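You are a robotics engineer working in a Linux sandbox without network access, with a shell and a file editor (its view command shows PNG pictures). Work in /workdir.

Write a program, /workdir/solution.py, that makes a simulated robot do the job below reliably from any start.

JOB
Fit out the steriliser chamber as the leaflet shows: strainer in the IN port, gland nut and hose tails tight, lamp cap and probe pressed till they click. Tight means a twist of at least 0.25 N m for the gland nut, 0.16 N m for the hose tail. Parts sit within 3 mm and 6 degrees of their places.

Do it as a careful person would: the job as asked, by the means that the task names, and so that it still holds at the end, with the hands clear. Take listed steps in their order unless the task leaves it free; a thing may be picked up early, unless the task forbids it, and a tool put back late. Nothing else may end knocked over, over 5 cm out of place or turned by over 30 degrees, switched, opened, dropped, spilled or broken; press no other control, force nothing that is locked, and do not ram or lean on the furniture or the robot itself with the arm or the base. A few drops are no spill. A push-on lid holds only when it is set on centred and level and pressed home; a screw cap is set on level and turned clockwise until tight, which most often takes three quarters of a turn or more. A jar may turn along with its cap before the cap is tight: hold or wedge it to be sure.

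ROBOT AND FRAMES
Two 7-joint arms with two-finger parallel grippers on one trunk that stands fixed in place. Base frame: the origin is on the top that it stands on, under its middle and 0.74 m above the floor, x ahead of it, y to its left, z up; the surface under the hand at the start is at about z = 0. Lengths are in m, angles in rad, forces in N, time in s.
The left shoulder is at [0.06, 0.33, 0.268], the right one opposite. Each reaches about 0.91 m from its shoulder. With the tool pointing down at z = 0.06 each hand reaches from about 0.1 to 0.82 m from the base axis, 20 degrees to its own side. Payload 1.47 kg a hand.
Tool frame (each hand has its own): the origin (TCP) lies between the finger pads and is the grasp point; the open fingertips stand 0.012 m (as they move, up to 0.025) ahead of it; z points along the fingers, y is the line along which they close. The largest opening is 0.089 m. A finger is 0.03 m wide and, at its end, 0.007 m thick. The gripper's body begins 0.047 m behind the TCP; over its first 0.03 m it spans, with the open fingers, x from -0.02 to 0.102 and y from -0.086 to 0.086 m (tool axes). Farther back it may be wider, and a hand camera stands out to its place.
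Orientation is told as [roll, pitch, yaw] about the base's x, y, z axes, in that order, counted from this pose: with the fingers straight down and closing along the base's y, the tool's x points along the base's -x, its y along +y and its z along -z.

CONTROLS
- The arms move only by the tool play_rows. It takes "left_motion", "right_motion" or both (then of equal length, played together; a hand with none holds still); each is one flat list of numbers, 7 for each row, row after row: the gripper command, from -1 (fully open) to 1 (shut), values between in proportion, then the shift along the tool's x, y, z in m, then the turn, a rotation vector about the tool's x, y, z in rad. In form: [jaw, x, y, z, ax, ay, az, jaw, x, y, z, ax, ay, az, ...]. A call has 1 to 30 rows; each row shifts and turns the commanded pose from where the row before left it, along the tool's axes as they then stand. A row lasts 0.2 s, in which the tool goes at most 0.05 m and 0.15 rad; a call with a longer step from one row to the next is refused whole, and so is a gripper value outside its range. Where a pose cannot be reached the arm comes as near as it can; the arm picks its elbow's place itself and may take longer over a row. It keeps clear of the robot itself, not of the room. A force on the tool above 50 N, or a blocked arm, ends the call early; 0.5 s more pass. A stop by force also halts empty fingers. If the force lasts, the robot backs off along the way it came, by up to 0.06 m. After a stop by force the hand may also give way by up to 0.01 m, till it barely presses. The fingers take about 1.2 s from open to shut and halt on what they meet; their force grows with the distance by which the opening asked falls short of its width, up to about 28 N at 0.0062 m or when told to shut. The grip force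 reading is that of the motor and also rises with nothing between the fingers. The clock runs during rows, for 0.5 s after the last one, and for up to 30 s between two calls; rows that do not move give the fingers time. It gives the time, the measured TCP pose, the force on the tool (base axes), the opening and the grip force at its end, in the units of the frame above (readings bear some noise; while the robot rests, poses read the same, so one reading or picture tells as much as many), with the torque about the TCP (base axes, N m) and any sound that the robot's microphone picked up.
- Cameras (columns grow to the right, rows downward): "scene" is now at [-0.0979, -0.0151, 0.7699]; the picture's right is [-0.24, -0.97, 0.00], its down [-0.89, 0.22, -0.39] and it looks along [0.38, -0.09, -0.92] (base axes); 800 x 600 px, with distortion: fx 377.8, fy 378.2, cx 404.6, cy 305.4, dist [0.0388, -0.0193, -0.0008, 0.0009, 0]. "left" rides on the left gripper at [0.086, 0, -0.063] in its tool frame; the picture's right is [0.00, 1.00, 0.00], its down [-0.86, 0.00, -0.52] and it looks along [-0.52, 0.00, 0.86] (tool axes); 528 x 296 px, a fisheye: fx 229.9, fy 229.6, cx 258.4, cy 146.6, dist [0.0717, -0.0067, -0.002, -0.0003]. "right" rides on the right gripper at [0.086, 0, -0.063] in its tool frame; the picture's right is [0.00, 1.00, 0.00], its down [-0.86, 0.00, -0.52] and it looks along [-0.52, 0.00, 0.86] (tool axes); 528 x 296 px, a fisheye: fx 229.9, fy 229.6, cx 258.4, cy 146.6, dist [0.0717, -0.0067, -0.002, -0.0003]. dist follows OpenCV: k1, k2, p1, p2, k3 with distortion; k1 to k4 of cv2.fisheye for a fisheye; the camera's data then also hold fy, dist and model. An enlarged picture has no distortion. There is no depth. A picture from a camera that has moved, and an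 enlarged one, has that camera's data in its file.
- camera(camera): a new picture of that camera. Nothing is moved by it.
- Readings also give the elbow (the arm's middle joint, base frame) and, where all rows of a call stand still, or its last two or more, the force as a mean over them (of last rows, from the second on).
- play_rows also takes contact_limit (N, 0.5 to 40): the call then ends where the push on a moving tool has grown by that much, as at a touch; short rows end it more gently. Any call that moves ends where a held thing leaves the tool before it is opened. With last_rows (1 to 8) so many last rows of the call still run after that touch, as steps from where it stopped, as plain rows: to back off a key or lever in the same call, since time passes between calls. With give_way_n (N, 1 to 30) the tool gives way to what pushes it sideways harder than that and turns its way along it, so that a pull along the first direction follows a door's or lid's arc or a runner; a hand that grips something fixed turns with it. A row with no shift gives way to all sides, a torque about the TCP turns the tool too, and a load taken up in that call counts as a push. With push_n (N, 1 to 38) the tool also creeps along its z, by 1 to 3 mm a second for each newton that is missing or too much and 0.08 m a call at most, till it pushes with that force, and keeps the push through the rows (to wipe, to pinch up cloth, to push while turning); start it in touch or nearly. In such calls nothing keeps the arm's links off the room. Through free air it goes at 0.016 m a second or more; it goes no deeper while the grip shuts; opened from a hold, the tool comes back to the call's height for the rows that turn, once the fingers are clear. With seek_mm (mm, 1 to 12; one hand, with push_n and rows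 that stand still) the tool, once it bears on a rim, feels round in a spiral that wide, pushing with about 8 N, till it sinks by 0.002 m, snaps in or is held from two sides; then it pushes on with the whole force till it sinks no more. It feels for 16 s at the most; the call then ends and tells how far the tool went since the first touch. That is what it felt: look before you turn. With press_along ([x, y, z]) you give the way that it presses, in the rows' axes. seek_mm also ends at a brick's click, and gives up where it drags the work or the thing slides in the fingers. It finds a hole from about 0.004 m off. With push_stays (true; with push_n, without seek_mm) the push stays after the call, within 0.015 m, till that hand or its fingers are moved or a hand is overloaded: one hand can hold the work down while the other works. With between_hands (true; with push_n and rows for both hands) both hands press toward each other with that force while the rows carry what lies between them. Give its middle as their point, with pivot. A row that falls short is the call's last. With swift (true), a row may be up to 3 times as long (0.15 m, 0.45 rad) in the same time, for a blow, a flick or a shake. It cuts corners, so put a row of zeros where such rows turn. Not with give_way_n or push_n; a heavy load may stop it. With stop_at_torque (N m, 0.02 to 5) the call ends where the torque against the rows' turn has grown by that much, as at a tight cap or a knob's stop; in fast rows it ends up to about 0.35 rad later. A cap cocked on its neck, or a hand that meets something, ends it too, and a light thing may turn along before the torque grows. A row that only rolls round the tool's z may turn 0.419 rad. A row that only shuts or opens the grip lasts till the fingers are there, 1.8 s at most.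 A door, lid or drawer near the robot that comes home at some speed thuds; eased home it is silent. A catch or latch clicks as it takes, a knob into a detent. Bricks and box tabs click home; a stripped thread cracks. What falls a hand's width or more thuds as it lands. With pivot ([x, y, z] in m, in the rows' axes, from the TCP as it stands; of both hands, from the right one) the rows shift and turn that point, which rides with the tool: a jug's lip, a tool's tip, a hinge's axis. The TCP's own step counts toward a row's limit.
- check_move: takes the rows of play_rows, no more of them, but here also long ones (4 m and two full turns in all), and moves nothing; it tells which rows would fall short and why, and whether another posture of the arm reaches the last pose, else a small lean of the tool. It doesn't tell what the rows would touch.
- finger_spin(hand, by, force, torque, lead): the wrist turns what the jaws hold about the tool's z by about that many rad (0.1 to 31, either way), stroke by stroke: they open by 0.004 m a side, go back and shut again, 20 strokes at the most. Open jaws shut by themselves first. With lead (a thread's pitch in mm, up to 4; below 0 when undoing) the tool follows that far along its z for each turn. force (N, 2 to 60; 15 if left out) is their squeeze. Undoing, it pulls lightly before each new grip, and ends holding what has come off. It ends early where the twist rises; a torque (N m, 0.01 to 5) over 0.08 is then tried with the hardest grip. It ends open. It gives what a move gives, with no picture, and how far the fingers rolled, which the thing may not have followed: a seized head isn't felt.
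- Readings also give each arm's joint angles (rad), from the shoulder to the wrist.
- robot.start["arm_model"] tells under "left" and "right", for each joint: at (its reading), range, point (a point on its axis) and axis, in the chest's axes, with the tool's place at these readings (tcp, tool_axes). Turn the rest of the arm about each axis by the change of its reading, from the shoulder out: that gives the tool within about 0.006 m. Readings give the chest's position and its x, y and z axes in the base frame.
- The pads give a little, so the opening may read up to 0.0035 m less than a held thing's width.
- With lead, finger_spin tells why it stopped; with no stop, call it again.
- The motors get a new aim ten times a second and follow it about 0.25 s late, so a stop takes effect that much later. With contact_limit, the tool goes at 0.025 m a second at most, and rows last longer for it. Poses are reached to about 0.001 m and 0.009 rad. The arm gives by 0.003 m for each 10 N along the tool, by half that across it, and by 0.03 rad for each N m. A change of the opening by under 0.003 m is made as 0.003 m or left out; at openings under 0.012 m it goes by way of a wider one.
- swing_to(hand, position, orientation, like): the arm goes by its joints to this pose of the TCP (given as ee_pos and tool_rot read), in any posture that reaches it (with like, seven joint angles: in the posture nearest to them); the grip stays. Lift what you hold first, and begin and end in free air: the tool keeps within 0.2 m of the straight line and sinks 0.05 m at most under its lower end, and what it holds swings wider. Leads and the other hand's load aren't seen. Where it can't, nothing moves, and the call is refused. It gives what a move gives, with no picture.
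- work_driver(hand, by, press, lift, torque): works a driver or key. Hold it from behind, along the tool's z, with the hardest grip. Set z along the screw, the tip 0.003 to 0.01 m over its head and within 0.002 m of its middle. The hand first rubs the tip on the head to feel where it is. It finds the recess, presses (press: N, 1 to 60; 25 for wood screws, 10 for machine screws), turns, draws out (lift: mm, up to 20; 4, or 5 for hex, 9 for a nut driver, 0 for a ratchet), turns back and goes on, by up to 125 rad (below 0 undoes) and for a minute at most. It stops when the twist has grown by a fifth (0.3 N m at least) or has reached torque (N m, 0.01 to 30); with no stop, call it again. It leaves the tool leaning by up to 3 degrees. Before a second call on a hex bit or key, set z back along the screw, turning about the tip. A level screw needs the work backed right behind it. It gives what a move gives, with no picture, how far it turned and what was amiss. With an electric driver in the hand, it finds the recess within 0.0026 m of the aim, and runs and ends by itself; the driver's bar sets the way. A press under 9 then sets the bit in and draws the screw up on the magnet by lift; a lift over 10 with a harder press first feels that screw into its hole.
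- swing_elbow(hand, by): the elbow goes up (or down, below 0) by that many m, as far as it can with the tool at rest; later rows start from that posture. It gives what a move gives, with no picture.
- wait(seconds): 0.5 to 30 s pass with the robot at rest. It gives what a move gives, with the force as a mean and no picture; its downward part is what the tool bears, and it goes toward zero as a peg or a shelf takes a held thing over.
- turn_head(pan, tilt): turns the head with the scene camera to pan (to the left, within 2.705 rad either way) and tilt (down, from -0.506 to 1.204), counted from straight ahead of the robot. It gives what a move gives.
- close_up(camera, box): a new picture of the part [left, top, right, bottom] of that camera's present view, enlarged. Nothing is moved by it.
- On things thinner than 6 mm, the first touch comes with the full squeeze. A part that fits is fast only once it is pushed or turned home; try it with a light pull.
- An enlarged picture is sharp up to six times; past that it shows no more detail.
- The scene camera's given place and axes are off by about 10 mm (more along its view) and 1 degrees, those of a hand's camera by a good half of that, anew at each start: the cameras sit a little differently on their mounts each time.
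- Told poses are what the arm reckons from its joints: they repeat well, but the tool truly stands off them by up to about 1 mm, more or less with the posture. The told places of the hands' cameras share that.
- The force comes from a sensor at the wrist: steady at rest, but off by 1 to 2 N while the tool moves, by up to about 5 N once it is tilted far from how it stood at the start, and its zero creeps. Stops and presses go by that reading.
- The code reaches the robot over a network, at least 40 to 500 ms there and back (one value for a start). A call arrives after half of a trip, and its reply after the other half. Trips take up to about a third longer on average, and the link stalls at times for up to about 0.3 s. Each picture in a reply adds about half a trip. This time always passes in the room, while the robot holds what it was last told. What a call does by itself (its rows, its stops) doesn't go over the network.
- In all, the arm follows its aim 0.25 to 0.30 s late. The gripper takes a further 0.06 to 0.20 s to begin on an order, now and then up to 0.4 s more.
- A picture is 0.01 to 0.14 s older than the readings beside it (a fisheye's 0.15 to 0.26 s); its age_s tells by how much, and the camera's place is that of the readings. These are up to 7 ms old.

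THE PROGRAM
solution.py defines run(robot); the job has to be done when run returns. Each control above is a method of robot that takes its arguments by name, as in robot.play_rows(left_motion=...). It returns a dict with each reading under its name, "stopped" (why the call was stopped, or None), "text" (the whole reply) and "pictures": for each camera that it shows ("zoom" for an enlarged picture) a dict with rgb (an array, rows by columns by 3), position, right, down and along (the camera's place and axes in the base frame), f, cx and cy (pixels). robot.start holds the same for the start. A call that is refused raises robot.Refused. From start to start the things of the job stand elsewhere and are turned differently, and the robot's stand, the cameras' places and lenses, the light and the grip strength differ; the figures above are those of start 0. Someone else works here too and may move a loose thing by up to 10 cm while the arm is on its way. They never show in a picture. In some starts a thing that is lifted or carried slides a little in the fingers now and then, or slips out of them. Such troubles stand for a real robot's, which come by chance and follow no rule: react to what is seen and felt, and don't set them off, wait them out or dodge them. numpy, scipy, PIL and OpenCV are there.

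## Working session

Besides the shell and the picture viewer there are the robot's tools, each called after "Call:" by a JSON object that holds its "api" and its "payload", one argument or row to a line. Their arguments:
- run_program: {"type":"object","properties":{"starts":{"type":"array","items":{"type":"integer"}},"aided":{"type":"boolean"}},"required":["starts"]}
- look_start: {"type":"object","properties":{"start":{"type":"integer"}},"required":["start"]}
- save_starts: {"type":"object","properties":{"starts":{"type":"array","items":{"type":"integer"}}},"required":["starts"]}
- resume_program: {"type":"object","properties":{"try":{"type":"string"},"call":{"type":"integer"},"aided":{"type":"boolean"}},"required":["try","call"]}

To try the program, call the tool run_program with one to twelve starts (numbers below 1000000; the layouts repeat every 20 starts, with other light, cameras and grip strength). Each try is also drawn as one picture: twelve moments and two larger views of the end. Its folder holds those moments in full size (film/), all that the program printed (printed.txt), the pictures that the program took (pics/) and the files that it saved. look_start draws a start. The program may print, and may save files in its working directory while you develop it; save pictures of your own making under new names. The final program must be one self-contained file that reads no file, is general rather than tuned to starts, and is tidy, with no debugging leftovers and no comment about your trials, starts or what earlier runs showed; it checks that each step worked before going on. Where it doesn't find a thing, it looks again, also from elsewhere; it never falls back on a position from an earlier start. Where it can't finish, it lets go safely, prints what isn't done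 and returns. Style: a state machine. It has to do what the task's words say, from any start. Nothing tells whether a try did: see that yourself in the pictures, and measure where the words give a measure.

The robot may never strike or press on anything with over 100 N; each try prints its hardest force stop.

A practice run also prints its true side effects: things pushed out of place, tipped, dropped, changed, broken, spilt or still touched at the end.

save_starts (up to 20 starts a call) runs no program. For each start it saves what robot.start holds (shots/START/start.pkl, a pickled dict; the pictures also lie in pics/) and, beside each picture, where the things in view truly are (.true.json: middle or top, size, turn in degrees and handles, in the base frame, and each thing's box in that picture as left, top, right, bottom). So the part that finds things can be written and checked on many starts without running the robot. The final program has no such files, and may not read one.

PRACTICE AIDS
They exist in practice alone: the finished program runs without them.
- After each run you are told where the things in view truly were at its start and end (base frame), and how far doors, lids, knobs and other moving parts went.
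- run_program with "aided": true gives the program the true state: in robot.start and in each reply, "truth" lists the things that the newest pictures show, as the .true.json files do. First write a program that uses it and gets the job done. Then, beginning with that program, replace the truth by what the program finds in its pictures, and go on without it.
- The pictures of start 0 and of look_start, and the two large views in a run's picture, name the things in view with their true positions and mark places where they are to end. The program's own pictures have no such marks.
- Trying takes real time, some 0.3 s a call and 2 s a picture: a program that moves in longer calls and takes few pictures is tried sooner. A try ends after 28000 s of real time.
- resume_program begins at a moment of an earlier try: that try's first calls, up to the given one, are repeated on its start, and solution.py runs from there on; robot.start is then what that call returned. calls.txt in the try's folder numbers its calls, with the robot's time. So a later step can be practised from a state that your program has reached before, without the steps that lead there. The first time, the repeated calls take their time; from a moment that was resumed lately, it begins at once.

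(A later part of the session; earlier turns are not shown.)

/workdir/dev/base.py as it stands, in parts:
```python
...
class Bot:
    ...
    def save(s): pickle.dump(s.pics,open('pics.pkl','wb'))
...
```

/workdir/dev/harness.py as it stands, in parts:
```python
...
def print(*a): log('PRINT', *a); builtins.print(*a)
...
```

```bash
cd /workdir; ls runs/049_start94/pics | grep -v json | tr '\n' ' ' | cut -c300-620; echo; ls runs/049_start96/pics | grep -v json | tr '\n' ' ' | cut -c300-1100; python3 - <<'EOF'
from PIL import Image
import glob, numpy as np
fs=[f for f in sorted(glob.glob('runs/049_start94/pics/*_zoom.png')) if 60<int(f.split('/')[-1][:3])<200]
print([f.split('/')[-1] for f in fs])
fs=fs[:12]
W=Image.new('RGB',(1200,900))
for i,f in enumerate(fs):
    im=Image.open(f).convert('RGB'); im.thumbnail((300,300)); W.paste(im,((i%4)*300,(i//4)*300))
W.save('/tmp/seal.png')
EOF
```

```text
.png 055_zoom.png 056_zoom.png 057_zoom.png 058_zoom.png 062_zoom.png 067_zoom.png 072_zoom.png 077_zoom.png 083_zoom.png 094_zoom.png 104_zoom.png 111_zoom.png 130_zoom.png 142_zoom.png 149_zoom.png 157_zoom.png 167_zoom.png 258_zoom.png 262_zoom.png 272_zoom.png 281_zoom.png 287_zoom.png 296_zoom.png 304_zoom.png 316_

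.png 055_zoom.png 056_zoom.png 057_zoom.png 058_zoom.png 062_zoom.png 068_zoom.png 078_zoom.png 081_zoom.png 091_zoom.png 095_zoom.png 112_scene.png 113_zoom.png 114_zoom.png 115_zoom.png 116_zoom.png 117_zoom.png 118_zoom.png 119_zoom.png 120_zoom.png 121_zoom.png 122_zoom.png 123_zoom.png 124_zoom.png 128_zoom.png 133_zoom.png 134_zoom.png 135_zoom.png 157_zoom.png 170_zoom.png 176_zoom.png 180_zoom.png 183_zoom.png 188_scene.png 189_zoom.png 190_zoom.png 191_zoom.png 192_zoom.png 193_zoom.png 194_zoom.png 195_zoom.png 196_zoom.png 197_zoom.png 198_zoom.png 199_zoom.png 200_zoom.png 204_zoom.png 211_zoom.png 229_zoom.png 244_zoom.png 257_zoom.png 263_zoom.png 274_zoom.png 278_zoom.png 296_zoom.png 305_zoom.png 372_zoom.png 376_zoom.png 384_zoom.png 393_zoom.png 399_zoom.png 408_zoom.png 4
['062_zoom.png', '067_zoom.png', '072_zoom.png', '077_zoom.png', '083_zoom.png', '094_zoom.png', '104_zoom.png', '111_zoom.png', '130_zoom.png', '142_zoom.png', '149_zoom.png', '157_zoom.png', '167_zoom.png']
```

View /tmp/seal.png

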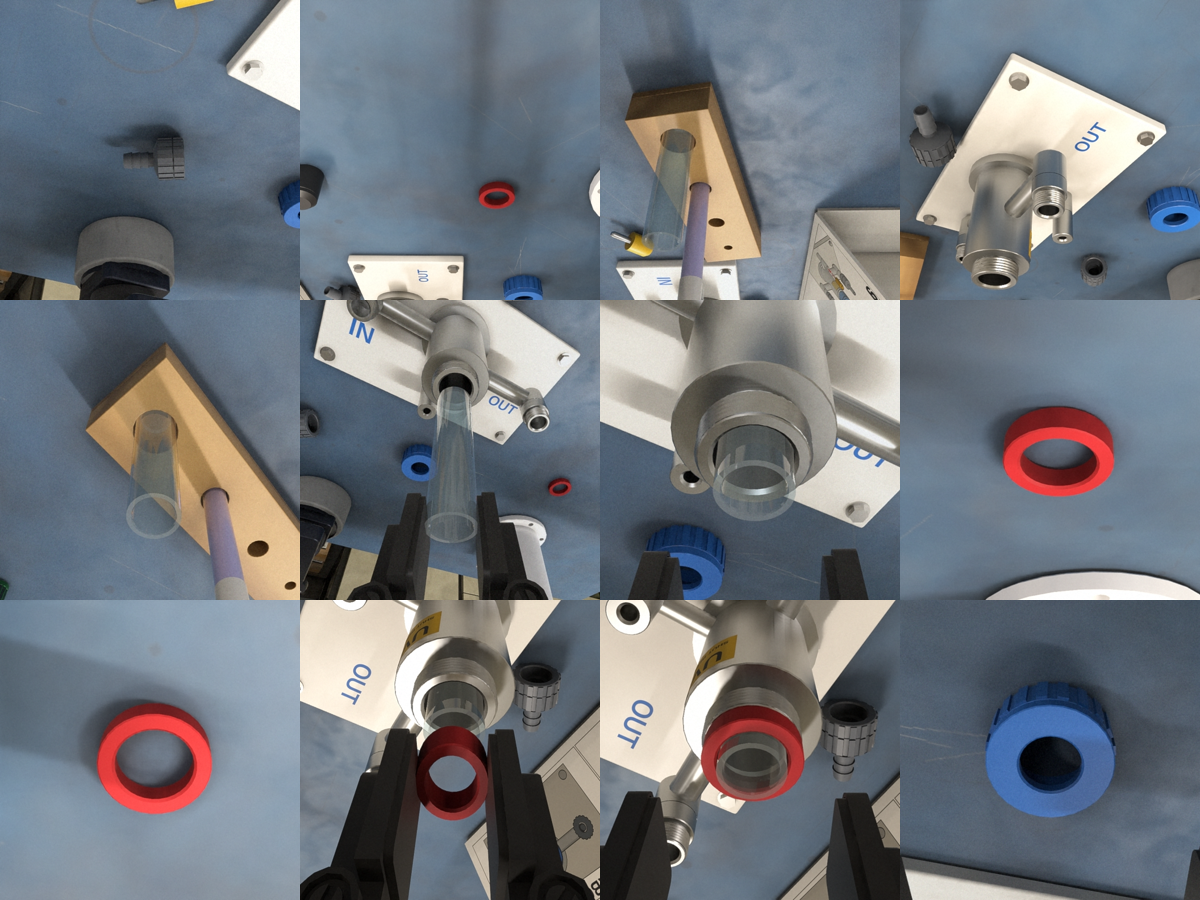

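View /workdir/runs/049_start96/film.png

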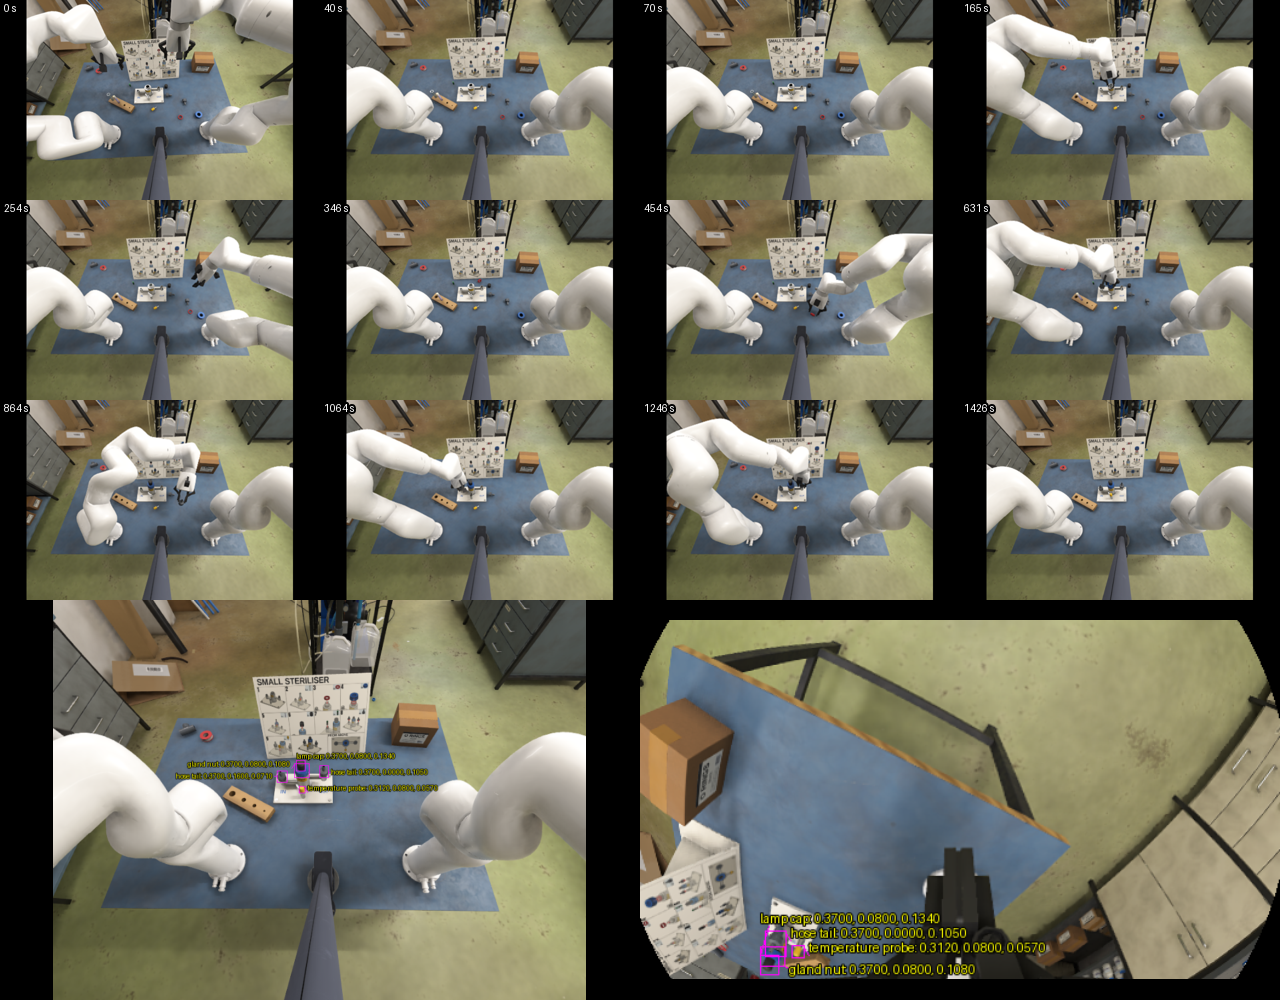

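Call:
{"api": "run_program", "payload": {
  "starts": [1201,3403,5608,7811,9015,11217,23418,45619,67820,89030,123456,654322]
}}

```text
start 1201: the program ran to its end; ended at 1067 s after 548 calls; force stops 0; side effects: none; picture: runs/050_start1201/film.png
truly, at the start (base frame, m): quartz sleeve middle [0.375, 0.306, 0.056], turned -107.0 degrees; sleeve seal middle [0.199, -0.053, 0.004], turned -15.0 degrees; purple lamp middle [0.359, 0.254, 0.065], turned -107.0 degrees; inlet strainer middle [0.216, 0.127, 0.016], turned 122.0 degrees; gland nut middle [0.38, -0.275, 0.011], turned -50.0 degrees; lamp cap middle [0.442, -0.189, 0.016], turned 148.0 degrees; hose tail middle [0.079, -0.086, 0.016], turned -119.0 degrees; hose tail middle [0.315, -0.36, 0.016], turned -166.0 degrees; temperature probe middle [0.218, 0.01, 0.01], turned 10.0 degrees; lamp block middle [0.353, 0.235, 0.014], turned -107.0 degrees; leaflet middle [0.598, 0.039, 0.133], turned -87.0 degrees
truly, at the end (base frame, m): quartz sleeve middle [0.37, -0.021, 0.068], turned -138.0 degrees; sleeve seal middle [0.37, -0.02, 0.109], turned 12.0 degrees; purple lamp middle [0.369, -0.02, 0.081], turned -107.0 degrees; inlet strainer middle [0.37, 0.06, 0.05], turned 105.0 degrees; gland nut middle [0.37, -0.02, 0.108], turned -21.0 degrees; lamp cap middle [0.37, -0.02, 0.134], turned 148.0 degrees; hose tail middle [0.37, -0.1, 0.105], turned -101.0 degrees; hose tail middle [0.37, 0.06, 0.071], turned -89.0 degrees; temperature probe middle [0.312, -0.02, 0.057], turned 165.0 degrees
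The gland nut bears a twist of 0.64 N m.
TAKE: the lamp cap is not where it was
The hose tail bears a twist of 0.25 N m.
The hose tail bears a twist of 0.28 N m.
The chamber is fitted out.

start 3403: the program ran to its end; ended at 878 s after 492 calls; force stops 0; side effects: none; picture: runs/050_start3403/film.png
truly, at the start (base frame, m): quartz sleeve middle [0.417, 0.253, 0.056], turned -115.0 degrees; sleeve seal middle [0.468, 0.026, 0.004], turned 119.0 degrees; purple lamp middle [0.394, 0.203, 0.065], turned -115.0 degrees; inlet strainer middle [0.471, -0.057, 0.016], turned -139.0 degrees; gland nut middle [0.249, -0.166, 0.011], turned -81.0 degrees; lamp cap middle [0.32, -0.424, 0.016], turned 112.0 degrees; hose tail middle [0.305, -0.249, 0.016], turned -58.0 degrees; hose tail middle [0.402, -0.324, 0.016], turned -119.0 degrees; temperature probe middle [0.153, 0.035, 0.01], turned -173.0 degrees; lamp block middle [0.386, 0.185, 0.014], turned -115.0 degrees; leaflet middle [0.614, -0.089, 0.133], turned -87.0 degrees
truly, at the end (base frame, m): quartz sleeve middle [0.37, -0.07, 0.068], turned 169.0 degrees; sleeve seal middle [0.37, -0.07, 0.109], turned 109.0 degrees; purple lamp middle [0.37, -0.07, 0.081], turned -176.0 degrees; inlet strainer middle [0.37, 0.01, 0.05], turned -166.0 degrees; gland nut middle [0.37, -0.07, 0.108], turned -107.0 degrees; lamp cap middle [0.37, -0.07, 0.134], turned 172.0 degrees; hose tail middle [0.37, 0.01, 0.071], turned -68.0 degrees; hose tail middle [0.37, -0.15, 0.105], turned 154.0 degrees; temperature probe middle [0.312, -0.07, 0.057], turned 149.0 degrees
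The gland nut bears a twist of 0.64 N m.
The hose tail bears a twist of 0.26 N m.
The hose tail bears a twist of 0.23 N m.
The chamber is fitted out.

start 5608: the program ran to its end; ended at 568 s after 304 calls; force stops 0; side effects: none; picture: runs/050_start5608/film.png
truly, at the start (base frame, m): quartz sleeve middle [0.36, 0.262, 0.056], turned -83.0 degrees; sleeve seal middle [0.169, -0.3, 0.004], turned 54.0 degrees; purple lamp middle [0.367, 0.208, 0.065], turned -83.0 degrees; inlet strainer middle [0.221, -0.093, 0.016], turned 134.0 degrees; gland nut middle [0.117, -0.209, 0.011], turned -179.0 degrees; lamp cap middle [0.379, -0.461, 0.016], turned 150.0 degrees; hose tail middle [0.434, -0.31, 0.016], turned -58.0 degrees; hose tail middle [0.344, -0.573, 0.016], turned 80.0 degrees; temperature probe middle [0.239, 0.08, 0.01], turned 111.0 degrees; lamp block middle [0.369, 0.188, 0.014], turned -83.0 degrees; leaflet middle [0.618, -0.114, 0.133], turned -89.0 degrees
truly, at the end (base frame, m): quartz sleeve middle [0.37, -0.119, 0.068], turned -170.0 degrees; sleeve seal middle [0.37, -0.12, 0.109], turned 35.0 degrees; purple lamp middle [0.371, -0.118, 0.081], turned -98.0 degrees; inlet strainer middle [0.221, -0.093, 0.016], turned 134.0 degrees; gland nut middle [0.37, -0.12, 0.108], turned 26.0 degrees; lamp cap middle [0.379, -0.461, 0.016], turned 150.0 degrees; hose tail middle [0.434, -0.31, 0.016], turned -58.0 degrees; hose tail middle [0.344, -0.573, 0.016], turned 80.0 degrees; temperature probe middle [0.239, 0.08, 0.01], turned 111.0 degrees
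The gland nut bears a twist of 0.39 N m.
Not done: lamp in the sleeve; lamp cap clicked on; strainer in the IN port; hose tail tight on IN; hose tail tight on OUT; probe clicked in

start 7811: the program ran to its end; ended at 1214 s after 597 calls; force stops 0; side effects: none; picture: runs/050_start7811/film.png
truly, at the start (base frame, m): quartz sleeve middle [0.271, 0.258, 0.056], turned -82.0 degrees; sleeve seal middle [0.15, -0.288, 0.004], turned 170.0 degrees; purple lamp middle [0.279, 0.204, 0.065], turned -82.0 degrees; inlet strainer middle [0.201, 0.021, 0.016], turned 118.0 degrees; gland nut middle [0.398, -0.102, 0.011], turned -74.0 degrees; lamp cap middle [0.392, -0.387, 0.016], turned 35.0 degrees; hose tail middle [0.215, -0.065, 0.016], turned -105.0 degrees; hose tail middle [0.219, -0.182, 0.016], turned -90.0 degrees; temperature probe middle [0.4, 0.099, 0.01], turned -9.0 degrees; leaflet middle [0.557, -0.061, 0.133], turned -94.0 degrees; lamp block middle [0.281, 0.184, 0.014], turned -82.0 degrees
truly, at the end (base frame, m): quartz sleeve middle [0.321, -0.121, 0.068], turned -68.0 degrees; sleeve seal middle [0.32, -0.12, 0.109], turned 173.0 degrees; purple lamp middle [0.32, -0.121, 0.081], turned -67.0 degrees; inlet strainer middle [0.32, -0.041, 0.05], turned 118.0 degrees; gland nut middle [0.32, -0.12, 0.108], turned -92.0 degrees; lamp cap middle [0.32, -0.12, 0.134], turned 36.0 degrees; hose tail middle [0.32, -0.2, 0.105], turned 113.0 degrees; hose tail middle [0.32, -0.04, 0.071], turned -67.0 degrees; temperature probe middle [0.262, -0.12, 0.057], turned 150.0 degrees; parts box middle [0.58, -0.58, 0.058], turned -96.0 degrees
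TAKE: the right hand fell short of the sleeve seal
SET_DOWN: the right arm's swing fell short: stopped (right hand): the held thing left the tool; the commanded pose is now the measured one
The gland nut bears a twist of 0.51 N m.
The hose tail bears a twist of 0.24 N m.
The hose tail bears a twist of 0.25 N m.
The chamber is fitted out.

start 9015: the program ran to its end; ended at 1045 s after 559 calls; force stops 0; side effects: none; picture: runs/050_start9015/film.png
truly, at the start (base frame, m): quartz sleeve middle [0.422, 0.292, 0.056], turned -101.0 degrees; sleeve seal middle [0.455, -0.017, 0.004], turned 70.0 degrees; purple lamp middle [0.411, 0.238, 0.065], turned -101.0 degrees; inlet strainer middle [0.273, 0.072, 0.016], turned 110.0 degrees; gland nut middle [0.199, -0.316, 0.011], turned -112.0 degrees; lamp cap middle [0.317, -0.166, 0.016], turned 26.0 degrees; hose tail middle [0.418, -0.156, 0.016], turned 45.0 degrees; hose tail middle [0.325, -0.277, 0.016], turned -22.0 degrees; temperature probe middle [0.542, 0.261, 0.01], turned 95.0 degrees; lamp block middle [0.407, 0.219, 0.014], turned -101.0 degrees; leaflet middle [0.603, -0.079, 0.133], turned -87.0 degrees; thread tape middle [0.62, 0.43, 0.008], turned -90.0 degrees
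truly, at the end (base frame, m): quartz sleeve middle [0.37, -0.019, 0.068], turned -118.0 degrees; sleeve seal middle [0.37, -0.02, 0.109], turned 62.0 degrees; purple lamp middle [0.37, -0.019, 0.081], turned -131.0 degrees; inlet strainer middle [0.37, 0.06, 0.05], turned 81.0 degrees; gland nut middle [0.37, -0.02, 0.108], turned -100.0 degrees; lamp cap middle [0.37, -0.02, 0.134], turned 26.0 degrees; hose tail middle [0.37, -0.1, 0.105], turned -102.0 degrees; hose tail middle [0.37, 0.06, 0.071], turned -71.0 degrees; temperature probe middle [0.312, -0.02, 0.057], turned -177.0 degrees
The gland nut bears a twist of 0.47 N m.
The hose tail bears a twist of 0.24 N m.
The hose tail bears a twist of 0.26 N m.
The chamber is fitted out.

start 11217: the program ran to its end; ended at 1171 s after 551 calls; force stops 0; side effects: none; picture: runs/050_start11217/film.png
truly, at the start (base frame, m): quartz sleeve middle [0.319, 0.15, 0.056], turned -67.0 degrees; sleeve seal middle [0.443, -0.49, 0.004], turned -150.0 degrees; purple lamp middle [0.34, 0.099, 0.065], turned -67.0 degrees; inlet strainer middle [0.167, -0.023, 0.016], turned 21.0 degrees; gland nut middle [0.328, -0.379, 0.011], turned 80.0 degrees; lamp cap middle [0.097, -0.219, 0.016], turned 75.0 degrees; hose tail middle [0.165, -0.176, 0.016], turned -105.0 degrees; hose tail middle [0.262, -0.57, 0.016], turned -34.0 degrees; temperature probe middle [0.167, 0.156, 0.01], turned 113.0 degrees; leaflet middle [0.567, -0.108, 0.133], turned -92.0 degrees; lamp block middle [0.348, 0.081, 0.014], turned -67.0 degrees; thread tape middle [0.57, 0.28, 0.008], turned -90.0 degrees
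truly, at the end (base frame, m): quartz sleeve middle [0.319, -0.171, 0.068], turned -51.0 degrees; sleeve seal middle [0.32, -0.17, 0.109], turned -142.0 degrees; purple lamp middle [0.319, -0.17, 0.081], turned -128.0 degrees; inlet strainer middle [0.32, -0.09, 0.05], turned 69.0 degrees; gland nut middle [0.32, -0.17, 0.108], turned 126.0 degrees; lamp cap middle [0.32, -0.17, 0.134], turned 44.0 degrees; hose tail middle [0.32, -0.09, 0.071], turned -71.0 degrees; hose tail middle [0.32, -0.25, 0.105], turned -113.0 degrees; temperature probe middle [0.262, -0.17, 0.057], turned 150.0 degrees; parts box middle [0.58, -0.63, 0.058], turned -96.0 degrees
The gland nut bears a twist of 0.38 N m.
The hose tail bears a twist of 0.24 N m.
The hose tail bears a twist of 0.24 N m.
The chamber is fitted out.

start 23418: the program ran to its end; ended at 1044 s after 587 calls; force stops 0; side effects: none; picture: runs/050_start23418/film.png
truly, at the start (base frame, m): quartz sleeve middle [0.316, 0.413, 0.056], turned -82.0 degrees; sleeve seal middle [0.243, 0.196, 0.004], turned -147.0 degrees; purple lamp middle [0.324, 0.358, 0.065], turned -82.0 degrees; inlet strainer middle [0.274, 0.29, 0.016], turned -65.0 degrees; gland nut middle [0.381, -0.169, 0.011], turned -178.0 degrees; lamp cap middle [0.09, -0.112, 0.016], turned 30.0 degrees; hose tail middle [0.159, -0.107, 0.016], turned -23.0 degrees; hose tail middle [0.209, -0.255, 0.016], turned 75.0 degrees; temperature probe middle [0.253, -0.124, 0.01], turned 171.0 degrees; leaflet middle [0.516, 0.134, 0.133], turned -87.0 degrees; lamp block middle [0.326, 0.339, 0.014], turned -82.0 degrees
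truly, at the end (base frame, m): quartz sleeve middle [0.32, 0.03, 0.068], turned -96.0 degrees; sleeve seal middle [0.32, 0.03, 0.109], turned -156.0 degrees; purple lamp middle [0.32, 0.029, 0.081], turned -97.0 degrees; inlet strainer middle [0.32, 0.11, 0.05], turned -46.0 degrees; gland nut middle [0.32, 0.03, 0.108], turned 141.0 degrees; lamp cap middle [0.32, 0.03, 0.134], turned 73.0 degrees; hose tail middle [0.32, 0.11, 0.071], turned 138.0 degrees; hose tail middle [0.32, -0.05, 0.105], turned 143.0 degrees; temperature probe middle [0.262, 0.03, 0.057], turned -157.0 degrees; lamp block middle [0.326, 0.339, 0.014], turned -82.0 degrees
The gland nut bears a twist of 0.39 N m.
The hose tail bears a twist of 0.23 N m.
The hose tail bears a twist of 0.23 N m.
The chamber is fitted out.

start 45619: the program ran to its end; ended at 1260 s after 637 calls; force stops 0; side effects: none; picture: runs/050_start45619/film.png
truly, at the start (base frame, m): quartz sleeve middle [0.343, 0.123, 0.056], turned -103.0 degrees; sleeve seal middle [0.227, -0.046, 0.004], turned 10.0 degrees; purple lamp middle [0.331, 0.069, 0.065], turned -103.0 degrees; inlet strainer middle [0.252, -0.111, 0.016], turned -89.0 degrees; gland nut middle [0.186, -0.535, 0.011], turned -7.0 degrees; lamp cap middle [0.317, -0.476, 0.016], turned -132.0 degrees; hose tail middle [0.151, -0.119, 0.016], turned 14.0 degrees; hose tail middle [0.266, -0.19, 0.016], turned 150.0 degrees; temperature probe middle [0.438, -0.182, 0.009], turned 14.0 degrees; leaflet middle [0.607, -0.265, 0.133], turned -88.0 degrees; lamp block middle [0.326, 0.049, 0.014], turned -103.0 degrees; parts box middle [0.63, -0.63, 0.058], turned -96.0 degrees
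truly, at the end (base frame, m): quartz sleeve middle [0.37, -0.169, 0.068], turned -103.0 degrees; sleeve seal middle [0.37, -0.17, 0.109], turned -6.0 degrees; purple lamp middle [0.37, -0.17, 0.081], turned -118.0 degrees; inlet strainer middle [0.37, -0.09, 0.05], turned -105.0 degrees; gland nut middle [0.37, -0.17, 0.108], turned -8.0 degrees; lamp cap middle [0.37, -0.17, 0.134], turned -117.0 degrees; hose tail middle [0.37, -0.25, 0.105], turned 139.0 degrees; hose tail middle [0.37, -0.09, 0.071], turned -155.0 degrees; temperature probe middle [0.312, -0.17, 0.057], turned 148.0 degrees
SCREW: the gland nut does not get tight
The gland nut bears a twist of 0.49 N m.
The hose tail bears a twist of 0.27 N m.
TAKE: the hose tail is not where it was
The hose tail bears a twist of 0.23 N m.
The chamber is fitted out.

start 67820: the program ran to its end; ended at 1189 s after 582 calls; force stops 0; side effects: none; picture: runs/050_start67820/film.png
truly, at the start (base frame, m): quartz sleeve middle [0.315, 0.234, 0.056], turned -81.0 degrees; sleeve seal middle [0.164, 0.012, 0.004], turned -90.0 degrees; purple lamp middle [0.324, 0.18, 0.065], turned -81.0 degrees; gland nut middle [0.183, -0.458, 0.011], turned 147.0 degrees; lamp cap middle [0.29, -0.334, 0.016], turned 112.0 degrees; hose tail middle [0.334, -0.213, 0.016], turned -102.0 degrees; hose tail middle [0.192, -0.082, 0.016], turned -137.0 degrees; temperature probe middle [0.417, 0.341, 0.01], turned 9.0 degrees; leaflet middle [0.536, -0.012, 0.133], turned -90.0 degrees; lamp block middle [0.327, 0.16, 0.014], turned -81.0 degrees; thread tape middle [0.57, 0.38, 0.008], turned -90.0 degrees; pipe tee middle [0.608, 0.474, 0.013], turned -60.0 degrees; parts box middle [0.58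, -0.53, 0.058], turned -96.0 degrees
truly, at the end (base frame, m): quartz sleeve middle [0.319, -0.07, 0.068], turned -46.0 degrees; sleeve seal middle [0.32, -0.07, 0.109], turned -106.0 degrees; purple lamp middle [0.319, -0.07, 0.081], turned -87.0 degrees; gland nut middle [0.32, -0.07, 0.108], turned 169.0 degrees; lamp cap middle [0.32, -0.07, 0.134], turned 158.0 degrees; hose tail middle [0.32, 0.01, 0.071], turned 109.0 degrees; hose tail middle [0.32, -0.15, 0.105], turned 130.0 degrees; temperature probe middle [0.262, -0.07, 0.058], turned 136.0 degrees; parts box middle [0.58, -0.53, 0.058], turned -96.0 degrees
The gland nut bears a twist of 0.44 N m.
The hose tail bears a twist of 0.23 N m.
The hose tail bears a twist of 0.23 N m.
The chamber is fitted out.

start 89030: the program ran to its end; ended at 1171 s after 627 calls; force stops 0; side effects: none; picture: runs/050_start89030/film.png
truly, at the start (base frame, m): quartz sleeve middle [0.349, 0.443, 0.056], turned -108.0 degrees; sleeve seal middle [0.442, 0.124, 0.004], turned -141.0 degrees; purple lamp middle [0.333, 0.391, 0.065], turned -108.0 degrees; inlet strainer middle [0.512, 0.267, 0.016], turned -73.0 degrees; gland nut middle [0.121, -0.194, 0.011], turned 34.0 degrees; lamp cap middle [0.242, -0.328, 0.016], turned -47.0 degrees; hose tail middle [0.137, -0.083, 0.016], turned -68.0 degrees; hose tail middle [0.28, -0.08, 0.016], turned -39.0 degrees; temperature probe middle [0.19, 0.101, 0.01], turned -30.0 degrees; leaflet middle [0.59, -0.019, 0.133], turned -89.0 degrees; lamp block middle [0.326, 0.372, 0.014], turned -108.0 degrees; thread tape middle [0.62, 0.53, 0.008], turned -90.0 degrees; pipe tee middle [0.658, 0.625, 0.013], turned -60.0 degrees
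truly, at the end (base frame, m): quartz sleeve middle [0.37, 0.08, 0.068], turned 132.0 degrees; sleeve seal middle [0.37, 0.08, 0.109], turned -137.0 degrees; purple lamp middle [0.37, 0.081, 0.081], turned -123.0 degrees; inlet strainer middle [0.37, 0.16, 0.05], turned -90.0 degrees; gland nut middle [0.37, 0.08, 0.108], turned 48.0 degrees; lamp cap middle [0.37, 0.08, 0.134], turned -46.0 degrees; hose tail middle [0.37, 0.0, 0.105], turned 99.0 degrees; hose tail middle [0.37, 0.16, 0.071], turned -172.0 degrees; temperature probe middle [0.312, 0.08, 0.057], turned -165.0 degrees; lamp block middle [0.326, 0.372, 0.014], turned -108.0 degrees
SCREW: the gland nut does not get tight
The gland nut bears a twist of 0.50 N m.
The hose tail bears a twist of 0.24 N m.
The hose tail bears a twist of 0.28 N m.
The chamber is fitted out.

start 123456: the program ran to its end; ended at 1021 s after 619 calls; force stops 0; side effects: none; picture: runs/050_start123456/film.png
truly, at the start (base frame, m): quartz sleeve middle [0.315, 0.351, 0.056], turned -119.0 degrees; sleeve seal middle [0.162, -0.149, 0.004], turned 4.0 degrees; purple lamp middle [0.288, 0.303, 0.065], turned -119.0 degrees; inlet strainer middle [0.452, 0.238, 0.016], turned -50.0 degrees; gland nut middle [0.173, -0.28, 0.011], turned 115.0 degrees; lamp cap middle [0.429, -0.06, 0.016], turned -109.0 degrees; hose tail middle [0.344, -0.078, 0.016], turned -98.0 degrees; hose tail middle [0.277, -0.193, 0.016], turned -179.0 degrees; temperature probe middle [0.236, 0.04, 0.01], turned -57.0 degrees; lamp block middle [0.279, 0.285, 0.014], turned -119.0 degrees; leaflet middle [0.606, 0.038, 0.133], turned -87.0 degrees
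truly, at the end (base frame, m): quartz sleeve middle [0.369, 0.08, 0.068], turned -119.0 degrees; sleeve seal middle [0.37, 0.08, 0.109], turned 89.0 degrees; purple lamp middle [0.369, 0.08, 0.081], turned -118.0 degrees; inlet strainer middle [0.37, 0.16, 0.05], turned -52.0 degrees; gland nut middle [0.37, 0.08, 0.108], turned 70.0 degrees; lamp cap middle [0.37, 0.08, 0.134], turned -124.0 degrees; hose tail middle [0.37, 0.0, 0.105], turned 61.0 degrees; hose tail middle [0.37, 0.16, 0.071], turned 60.0 degrees; temperature probe middle [0.312, 0.08, 0.057], turned -180.0 degrees
The gland nut bears a twist of 0.45 N m.
The hose tail bears a twist of 0.31 N m.
The hose tail bears a twist of 0.26 N m.
The chamber is fitted out.

start 654322: the program ran to its end; ended at 1169 s after 511 calls; force stops 0; side effects: none; picture: runs/050_start654322/film.png
truly, at the start (base frame, m): quartz sleeve middle [0.299, 0.241, 0.056], turned -113.0 degrees; sleeve seal middle [0.092, -0.051, 0.004], turned -86.0 degrees; purple lamp middle [0.277, 0.19, 0.065], turned -113.0 degrees; inlet strainer middle [0.173, 0.113, 0.016], turned -166.0 degrees; gland nut middle [0.261, -0.225, 0.011], turned -98.0 degrees; lamp cap middle [0.168, -0.143, 0.016], turned 165.0 degrees; hose tail middle [0.03, -0.093, 0.016], turned -32.0 degrees; hose tail middle [0.292, -0.332, 0.016], turned -22.0 degrees; temperature probe middle [0.12, 0.121, 0.01], turned -81.0 degrees; leaflet middle [0.469, 0.029, 0.133], turned -87.0 degrees; lamp block middle [0.27, 0.172, 0.014], turned -113.0 degrees; thread tape middle [0.52, 0.38, 0.008], turned -90.0 degrees
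truly, at the end (base frame, m): quartz sleeve middle [0.269, -0.07, 0.068], turned -112.0 degrees; sleeve seal middle [0.27, -0.07, 0.109], turned -41.0 degrees; purple lamp middle [0.269, -0.07, 0.081], turned -98.0 degrees; inlet strainer middle [0.27, 0.01, 0.05], turned -167.0 degrees; gland nut middle [0.27, -0.07, 0.108], turned -118.0 degrees; lamp cap middle [0.27, -0.07, 0.134], turned -107.0 degrees; hose tail middle [0.27, -0.15, 0.105], turned 107.0 degrees; hose tail middle [0.27, 0.01, 0.071], turned -111.0 degrees; temperature probe middle [0.212, -0.07, 0.057], turned 165.0 degrees; parts box middle [0.53, -0.53, 0.058], turned -96.0 degrees
The gland nut bears a twist of 0.38 N m.
The hose tail bears a twist of 0.27 N m.
The hose tail bears a twist of 0.25 N m.
The chamber is fitted out.
```

```bash
cd /workdir; cmp solution.py runs/050_start5608/solution.py && echo same; ls runs/050_start5608/pics | grep -v json | tr '\n' ' ' | cut -c330-1200; echo; sed -n 225,304p runs/050_start5608/calls.txt | awk '{printf "%s:%s:%s ", $1,$2,$4}'; echo; cat src/i_eyes.py | sed -n '/def inspect_round/,$p'; grep -n "def inspect" src/i_eyes.py
```

```text
same
 057_zoom.png 058_zoom.png 063_zoom.png 074_zoom.png 084_zoom.png 091_zoom.png 111_zoom.png 125_zoom.png 132_zoom.png 143_zoom.png 149_zoom.png 167_zoom.png 177_zoom.png 248_zoom.png 254_zoom.png 263_zoom.png 272_zoom.png 282_zoom.png 291_zoom.png 299_zoom.png 307_zoom.png 316_zoom.png 324_zoom.png 332_zoom.png 

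225:462.1:check_move 226:463.5:play_rows 227:465.4:swing_to 228:466.7:wait 229:466.9:close_up 230:468.2:play_rows 231:472.0:play_rows 232:477.8:play_rows 233:479.6:play_rows 234:480.8:play_rows 235:482.4:play_rows 236:483.7:wait 237:483.9:close_up 238:485.9:play_rows 239:486.2:check_move 240:487.4:play_rows 241:488.4:play_rows 242:491.4:play_rows 243:492.3:play_rows 244:493.3:play_rows 245:494.3:play_rows 246:495.6:wait 247:495.8:close_up 248:496.5:check_move 249:497.5:play_rows 250:498.4:play_rows 251:501.4:play_rows 252:502.4:play_rows 253:503.5:play_rows 254:504.7:wait 255:504.9:close_up 256:505.7:check_move 257:506.7:play_rows 258:507.7:play_rows 259:510.7:play_rows 260:511.8:play_rows 261:512.8:play_rows 262:514.1:wait 263:514.3:close_up 264:515.1:check_move 265:516.1:play_rows 266:517.1:play_rows 267:520.1:play_rows 268:521.1:play_rows 269:522.1:play_rows 270:523.3:wait 271:523.5:close_up 272:524.3:check_move 273:525.3:play_rows 274:526.3:play_rows 275:529.3:play_rows 276:530.3:play_rows 277:531.3:play_rows 278:532.5:wait 279:532.8:close_up 280:533.6:check_move 281:534.6:play_rows 282:535.6:play_rows 283:538.6:play_rows 284:539.7:play_rows 285:540.7:play_rows 286:542.0:wait 287:542.2:close_up 288:543.0:check_move 289:544.0:play_rows 290:545.0:play_rows 291:548.0:play_rows 292:549.0:play_rows 293:550.0:play_rows 294:551.2:wait 295:551.4:close_up 296:552.3:check_move 297:553.3:play_rows 298:554.3:play_rows 299:557.3:play_rows 300:558.3:play_rows 301:559.5:play_rows 302:562.8:play_rows 303:565.9:swing_to 304:568.1:swing_to 
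    def inspect_round(self, arm, step):
        """Draws the hand up and inspects the step's part, from other sides too if it is not seen at first."""
        top = seat_of(step, arm.chamber)[:3, 3] + UP * step.kind.height
        if length(arm.aim[:3, 3] - top) < 0.1:
            arm.move(shifted(arm.aim, UP * max(top[2] + 0.055 - arm.aim[2, 3], 0)), step=0.012)
            if (frame := self.inspect(arm, step)) is not None:
                return frame
        for yaws in (vec(-0.4, 0, 0.4), arm.chain.side * vec(1.2, 1.6, 2.0)):
            self.face(arm, top, yaws, (0.2,), 0.24)
            if (frame := self.inspect(arm, step)) is not None:
                return frame
        return None

    def inspect(self, arm, step):
        """The pose of the step's part in the chamber, or None if it is not seen there."""
        kind, seat = step.kind, seat_of(step, arm.chamber)
        view = arm.look(apply(seat, UP[None] * max(kind.height - 0.015, 0)), kind.radius + 0.03)
        chamber = self.chamber_in(view.behind(placed(kind.solids, seat)), arm)
        view, seat = view.behind(placed(self.built(), chamber)), seat_of(step, chamber)
        if kind is SEAL:
            frames = [shifted(seat, UP * 0.004) @ pose(np.zeros(3), about_z(bearing)) @ pose([aside, 0, above], about_y(lean))
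                      @ pose(UP * -0.004) for aside, above, lean in SEAL_RESTS for bearing in (SPINS if lean else [0])]
            shifts, spread = spread_over(0.001, 0.001, 0.001, step=0.001), vec(0.001, 0.001, 0.002, 0.1, 0.1, 0.001)
        else:
            aside = vec(0, -0.0012, 0.0012)
            frames, shifts = [seat], grid(aside, aside, np.arange(-0.002, step.entry - step.home + 0.004, 0.001)[:30])
            spread = vec(0.0005, 0.0005, 0.002, 0.01, 0.01, 0.001)
        rough = sweep(view, kind.solids, frames, shifts, 0.0015, 0.001)[0]
        values, share = refine([(view, kind.solids, lambda v: inverse(view.frame) @ rough @ nudge(v))], np.zeros(6), spread,
                               [0.002, 0.0012, 0.0008], 0.001)
        frame = rough @ nudge(values)
        D['share'], D['tint'] = share, tinted(view, kind, frame)
        return frame if share + (0.25 if kind in (SLEEVE, LAMP) else min(0.6 * tinted(view, kind, frame), 0.3)) > 0.55 else None
224:    def inspect_round(self, arm, step):
237:    def inspect(self, arm, step):
```

```bash
cd /workdir; sed -n '/def inspect(/,/def inspect_round/p' src/i_eyes.py; grep -n "^LAMP" -A 6 src/d_models.py; grep -n "^CAP" -A 5 src/d_models.py; sed -n '/^def attitude/,/^$/p' src/*.py
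```

```text
    def inspect(self, arm, step):
        """The pose of the step's part in the chamber, or None if it is not seen there."""
        kind, seat = step.kind, seat_of(step, arm.chamber)
        view = arm.look(apply(seat, UP[None] * max(kind.height - 0.015, 0)), kind.radius + 0.03)
        chamber = self.chamber_in(view.behind(placed(kind.solids, seat)), arm)
        view, seat = view.behind(placed(self.built(), chamber)), seat_of(step, chamber)
        if kind is SEAL:
            frames = [shifted(seat, UP * 0.004) @ pose(np.zeros(3), about_z(bearing)) @ pose([aside, 0, above], about_y(lean))
                      @ pose(UP * -0.004) for aside, above, lean in SEAL_RESTS for bearing in (SPINS if lean else [0])]
            shifts, spread = spread_over(0.001, 0.001, 0.001, step=0.001), vec(0.001, 0.001, 0.002, 0.1, 0.1, 0.001)
        else:
            aside = vec(0, -0.0012, 0.0012)
            frames, shifts = [seat], grid(aside, aside, np.arange(-0.002, step.entry - step.home + 0.004, 0.001)[:30])
            spread = vec(0.0005, 0.0005, 0.002, 0.01, 0.01, 0.001)
        rough = sweep(view, kind.solids, frames, shifts, 0.0015, 0.001)[0]
        values, share = refine([(view, kind.solids, lambda v: inverse(view.frame) @ rough @ nudge(v))], np.zeros(6), spread,
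                               [0.002, 0.0012, 0.0008], 0.001)
        frame = rough @ nudge(values)
        D['share'], D['tint'] = share, tinted(view, kind, frame)
        return frame if share + (0.25 if kind in (SLEEVE, LAMP) else min(0.6 * tinted(view, kind, frame), 0.3)) > 0.55 else None
149:LAMP = Kind("purple lamp", PURPLE, [lathe([(0, 6.3), (1.3, 7.5), (98, 7.5), (117, 7.5), (118.4, 6.2)], [(118.4, 3.1)])],
150-            0.015, (0.1, 0.118), 0.105, (0, LEVEL), stands=False, hole=0.020)
151-CAP = Kind("lamp cap", BLACK, [lathe([(0, 14), (27.5, 14), (31, 10)], [(0, 11.3), (12, 11.3)])],
152-           0.028, (0.002, 0.027), 0.008, (0, LEVEL, np.pi))
153-STRAINER = Kind("inlet strainer", GREEN, [lathe([(0, 5), (1, 6), (5, 6), (27, 6), (31, 6), (32, 5)])],
154-                0.012, (0.018, 0.032), 0.021, (0, LEVEL))
155-TAIL = Kind("hose tail", GREY, [lathe([(0, 16), (19, 16)], [(0, 10.5), (12, 10.5)]), lathe([(19, 15.3), (23.5, 5.8)]),
151:CAP = Kind("lamp cap", BLACK, [lathe([(0, 14), (27.5, 14), (31, 10)], [(0, 11.3), (12, 11.3)])],
152-           0.028, (0.002, 0.027), 0.008, (0, LEVEL, np.pi))
153-STRAINER = Kind("inlet strainer", GREEN, [lathe([(0, 5), (1, 6), (5, 6), (27, 6), (31, 6), (32, 5)])],
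154-                0.012, (0.018, 0.032), 0.021, (0, LEVEL))
155-TAIL = Kind("hose tail", GREY, [lathe([(0, 16), (19, 16)], [(0, 10.5), (12, 10.5)]), lathe([(19, 15.3), (23.5, 5.8)]),
156-                                lathe([(23.5, 6), (39.6, 6.35), (46, 5.4)], [(30, 4.45), (46, 4.45)])],
def attitude(frame):
    """How far the frame's z leans from upright, and toward which bearing."""
    return math.atan2(length(frame[:2, 2]), frame[2, 2]), math.atan2(frame[1, 2], frame[0, 2])
```

```bash
cd /workdir; python3 - <<'EOF'
from PIL import Image
fs=['runs/050_start5608/pics/%s_zoom.png'%n for n in ('263','272','282','291','307','332')]
W=Image.new('RGB',(1350,900))
for i,f in enumerate(fs):
    im=Image.open(f).convert('RGB'); im.thumbnail((450,450)); W.paste(im,((i%3)*450,(i//3)*450))
W.save('/tmp/lamp.png')
EOF
cat runs/050_start5608/pics/272_zoom.json | head -30 | tr -d '\n '; echo; sed -n '/def chamber_in/,/def inspect_round/p' src/i_eyes.py
```

```text
{"position":[0.3488,-0.2025,0.2573],"right":[-0.9679,0.2514,0.0035],"down":[0.2144,0.8183,0.5334],"along":[0.1313,0.517,-0.8459],"f":1067.2,"cx":273.2,"cy":232.1,"age_s":0.174}
    def chamber_in(self, view, arm):
        """The chamber's pose as this very picture shows it."""
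        to_camera = inverse(view.frame)
        shift, _ = refine([(view, self.built(), lambda v: to_camera @ shifted(arm.chamber, v))], np.zeros(3),
                          vec(0.002, 0.002, 0.0007), [0.003, 0.0015, 0.0008], 0.001)
        return shifted(arm.chamber, shift)

    def measure(self, arm, step):
        """With a part held over its place: notes how it lies in the hand, and returns where its way in begins."""
        kind, entry = arm.part.kind, vec(*step.place, step.entry)[None]
        points = np.vstack([axis_points(kind, arm.aim @ arm.hold), apply(arm.chamber, entry) - UP * 0.02])
        view = arm.look(points, kind.radius + 0.012)
        arm.hold = self.hold_in(view.behind(placed(self.built(), arm.chamber)), arm)
        view = view.behind(placed(kind.solids, view.tool @ arm.hold))
        chamber = self.chamber_in(view, arm)
        mouth = apply(chamber, entry)[0]
        return mouth + self.sleeve_lean(view, chamber) if kind is SEAL else mouth

    @staticmethod
    def hold_in(view, arm):
        """The held part's pose in the tool frame; between the pads it may have slid and tipped."""
        kind, to_camera = arm.part.kind, inverse(view.frame) @ view.tool
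        pads, middle = pose(UP * (fingertip(kind.width) - 0.006)), pose(UP * kind.height / 2)
        squash = np.diag([1, arm.width / kind.width + 0.01 if kind is SEAL else 1, 1, 1])

        def moved(values, hold):
            return pads @ nudge(values) @ inverse(pads) @ hold

        def fit(hold):
            def seen(values):
                """The size is left free, as it tells the distance too poorly."""
                return to_camera @ moved(values, hold) @ middle @ np.diag([*[1 + values[6]] * 3, 1]) @ inverse(middle) @ squash
            values, share = refine([(view, kind.solids, seen)], np.zeros(7), vec(0.001, 0.0003, 0.0012, 0.005, 0.04, 0.005, 0.03),
                                   [0.003, 0.002, 0.0012, 0.0008], 0.001)
            return share, moved(values, hold)
        share, hold = fit(arm.hold)
        if share < 0.45:
            tipped = [view.tool @ moved(np.eye(6)[4] * tip, arm.hold) for tip in np.arange(-8, 9) * 0.04]
            slides = spread_over(0.006, 0, 0.009, step=0.001) @ view.tool[:3, :3].T
            rough = sweep(view, kind.solids, tipped @ squash, slides, 0.001, 0.001,
                          lambda _: -length(slides * [25, 25, 10]))[0] @ inverse(squash)
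            slid_share, slid = fit(inverse(view.tool) @ rough)
            if slid_share > 1.3 * share:
                share, hold = slid_share, slid
        D['share'] = share
        return hold

    @staticmethod
    def sleeve_lean(view, chamber):
        """How far the top of the sleeve, which stands loosely in the neck, is off the neck's axis."""
        seat, view = seat_of(STEPS[0], chamber), view.behind(placed(CHAMBER, chamber))
        shift, _ = refine([(view, SLEEVE.solids, lambda v: inverse(view.frame) @ shifted(seat, v))], np.zeros(3),
                          vec(0.001, 0.001, 0.0002), [0.002, 0.001, 0.0006], 0.0007)
        return shift * [1, 1, 0]

    def inspect_round(self, arm, step):
```

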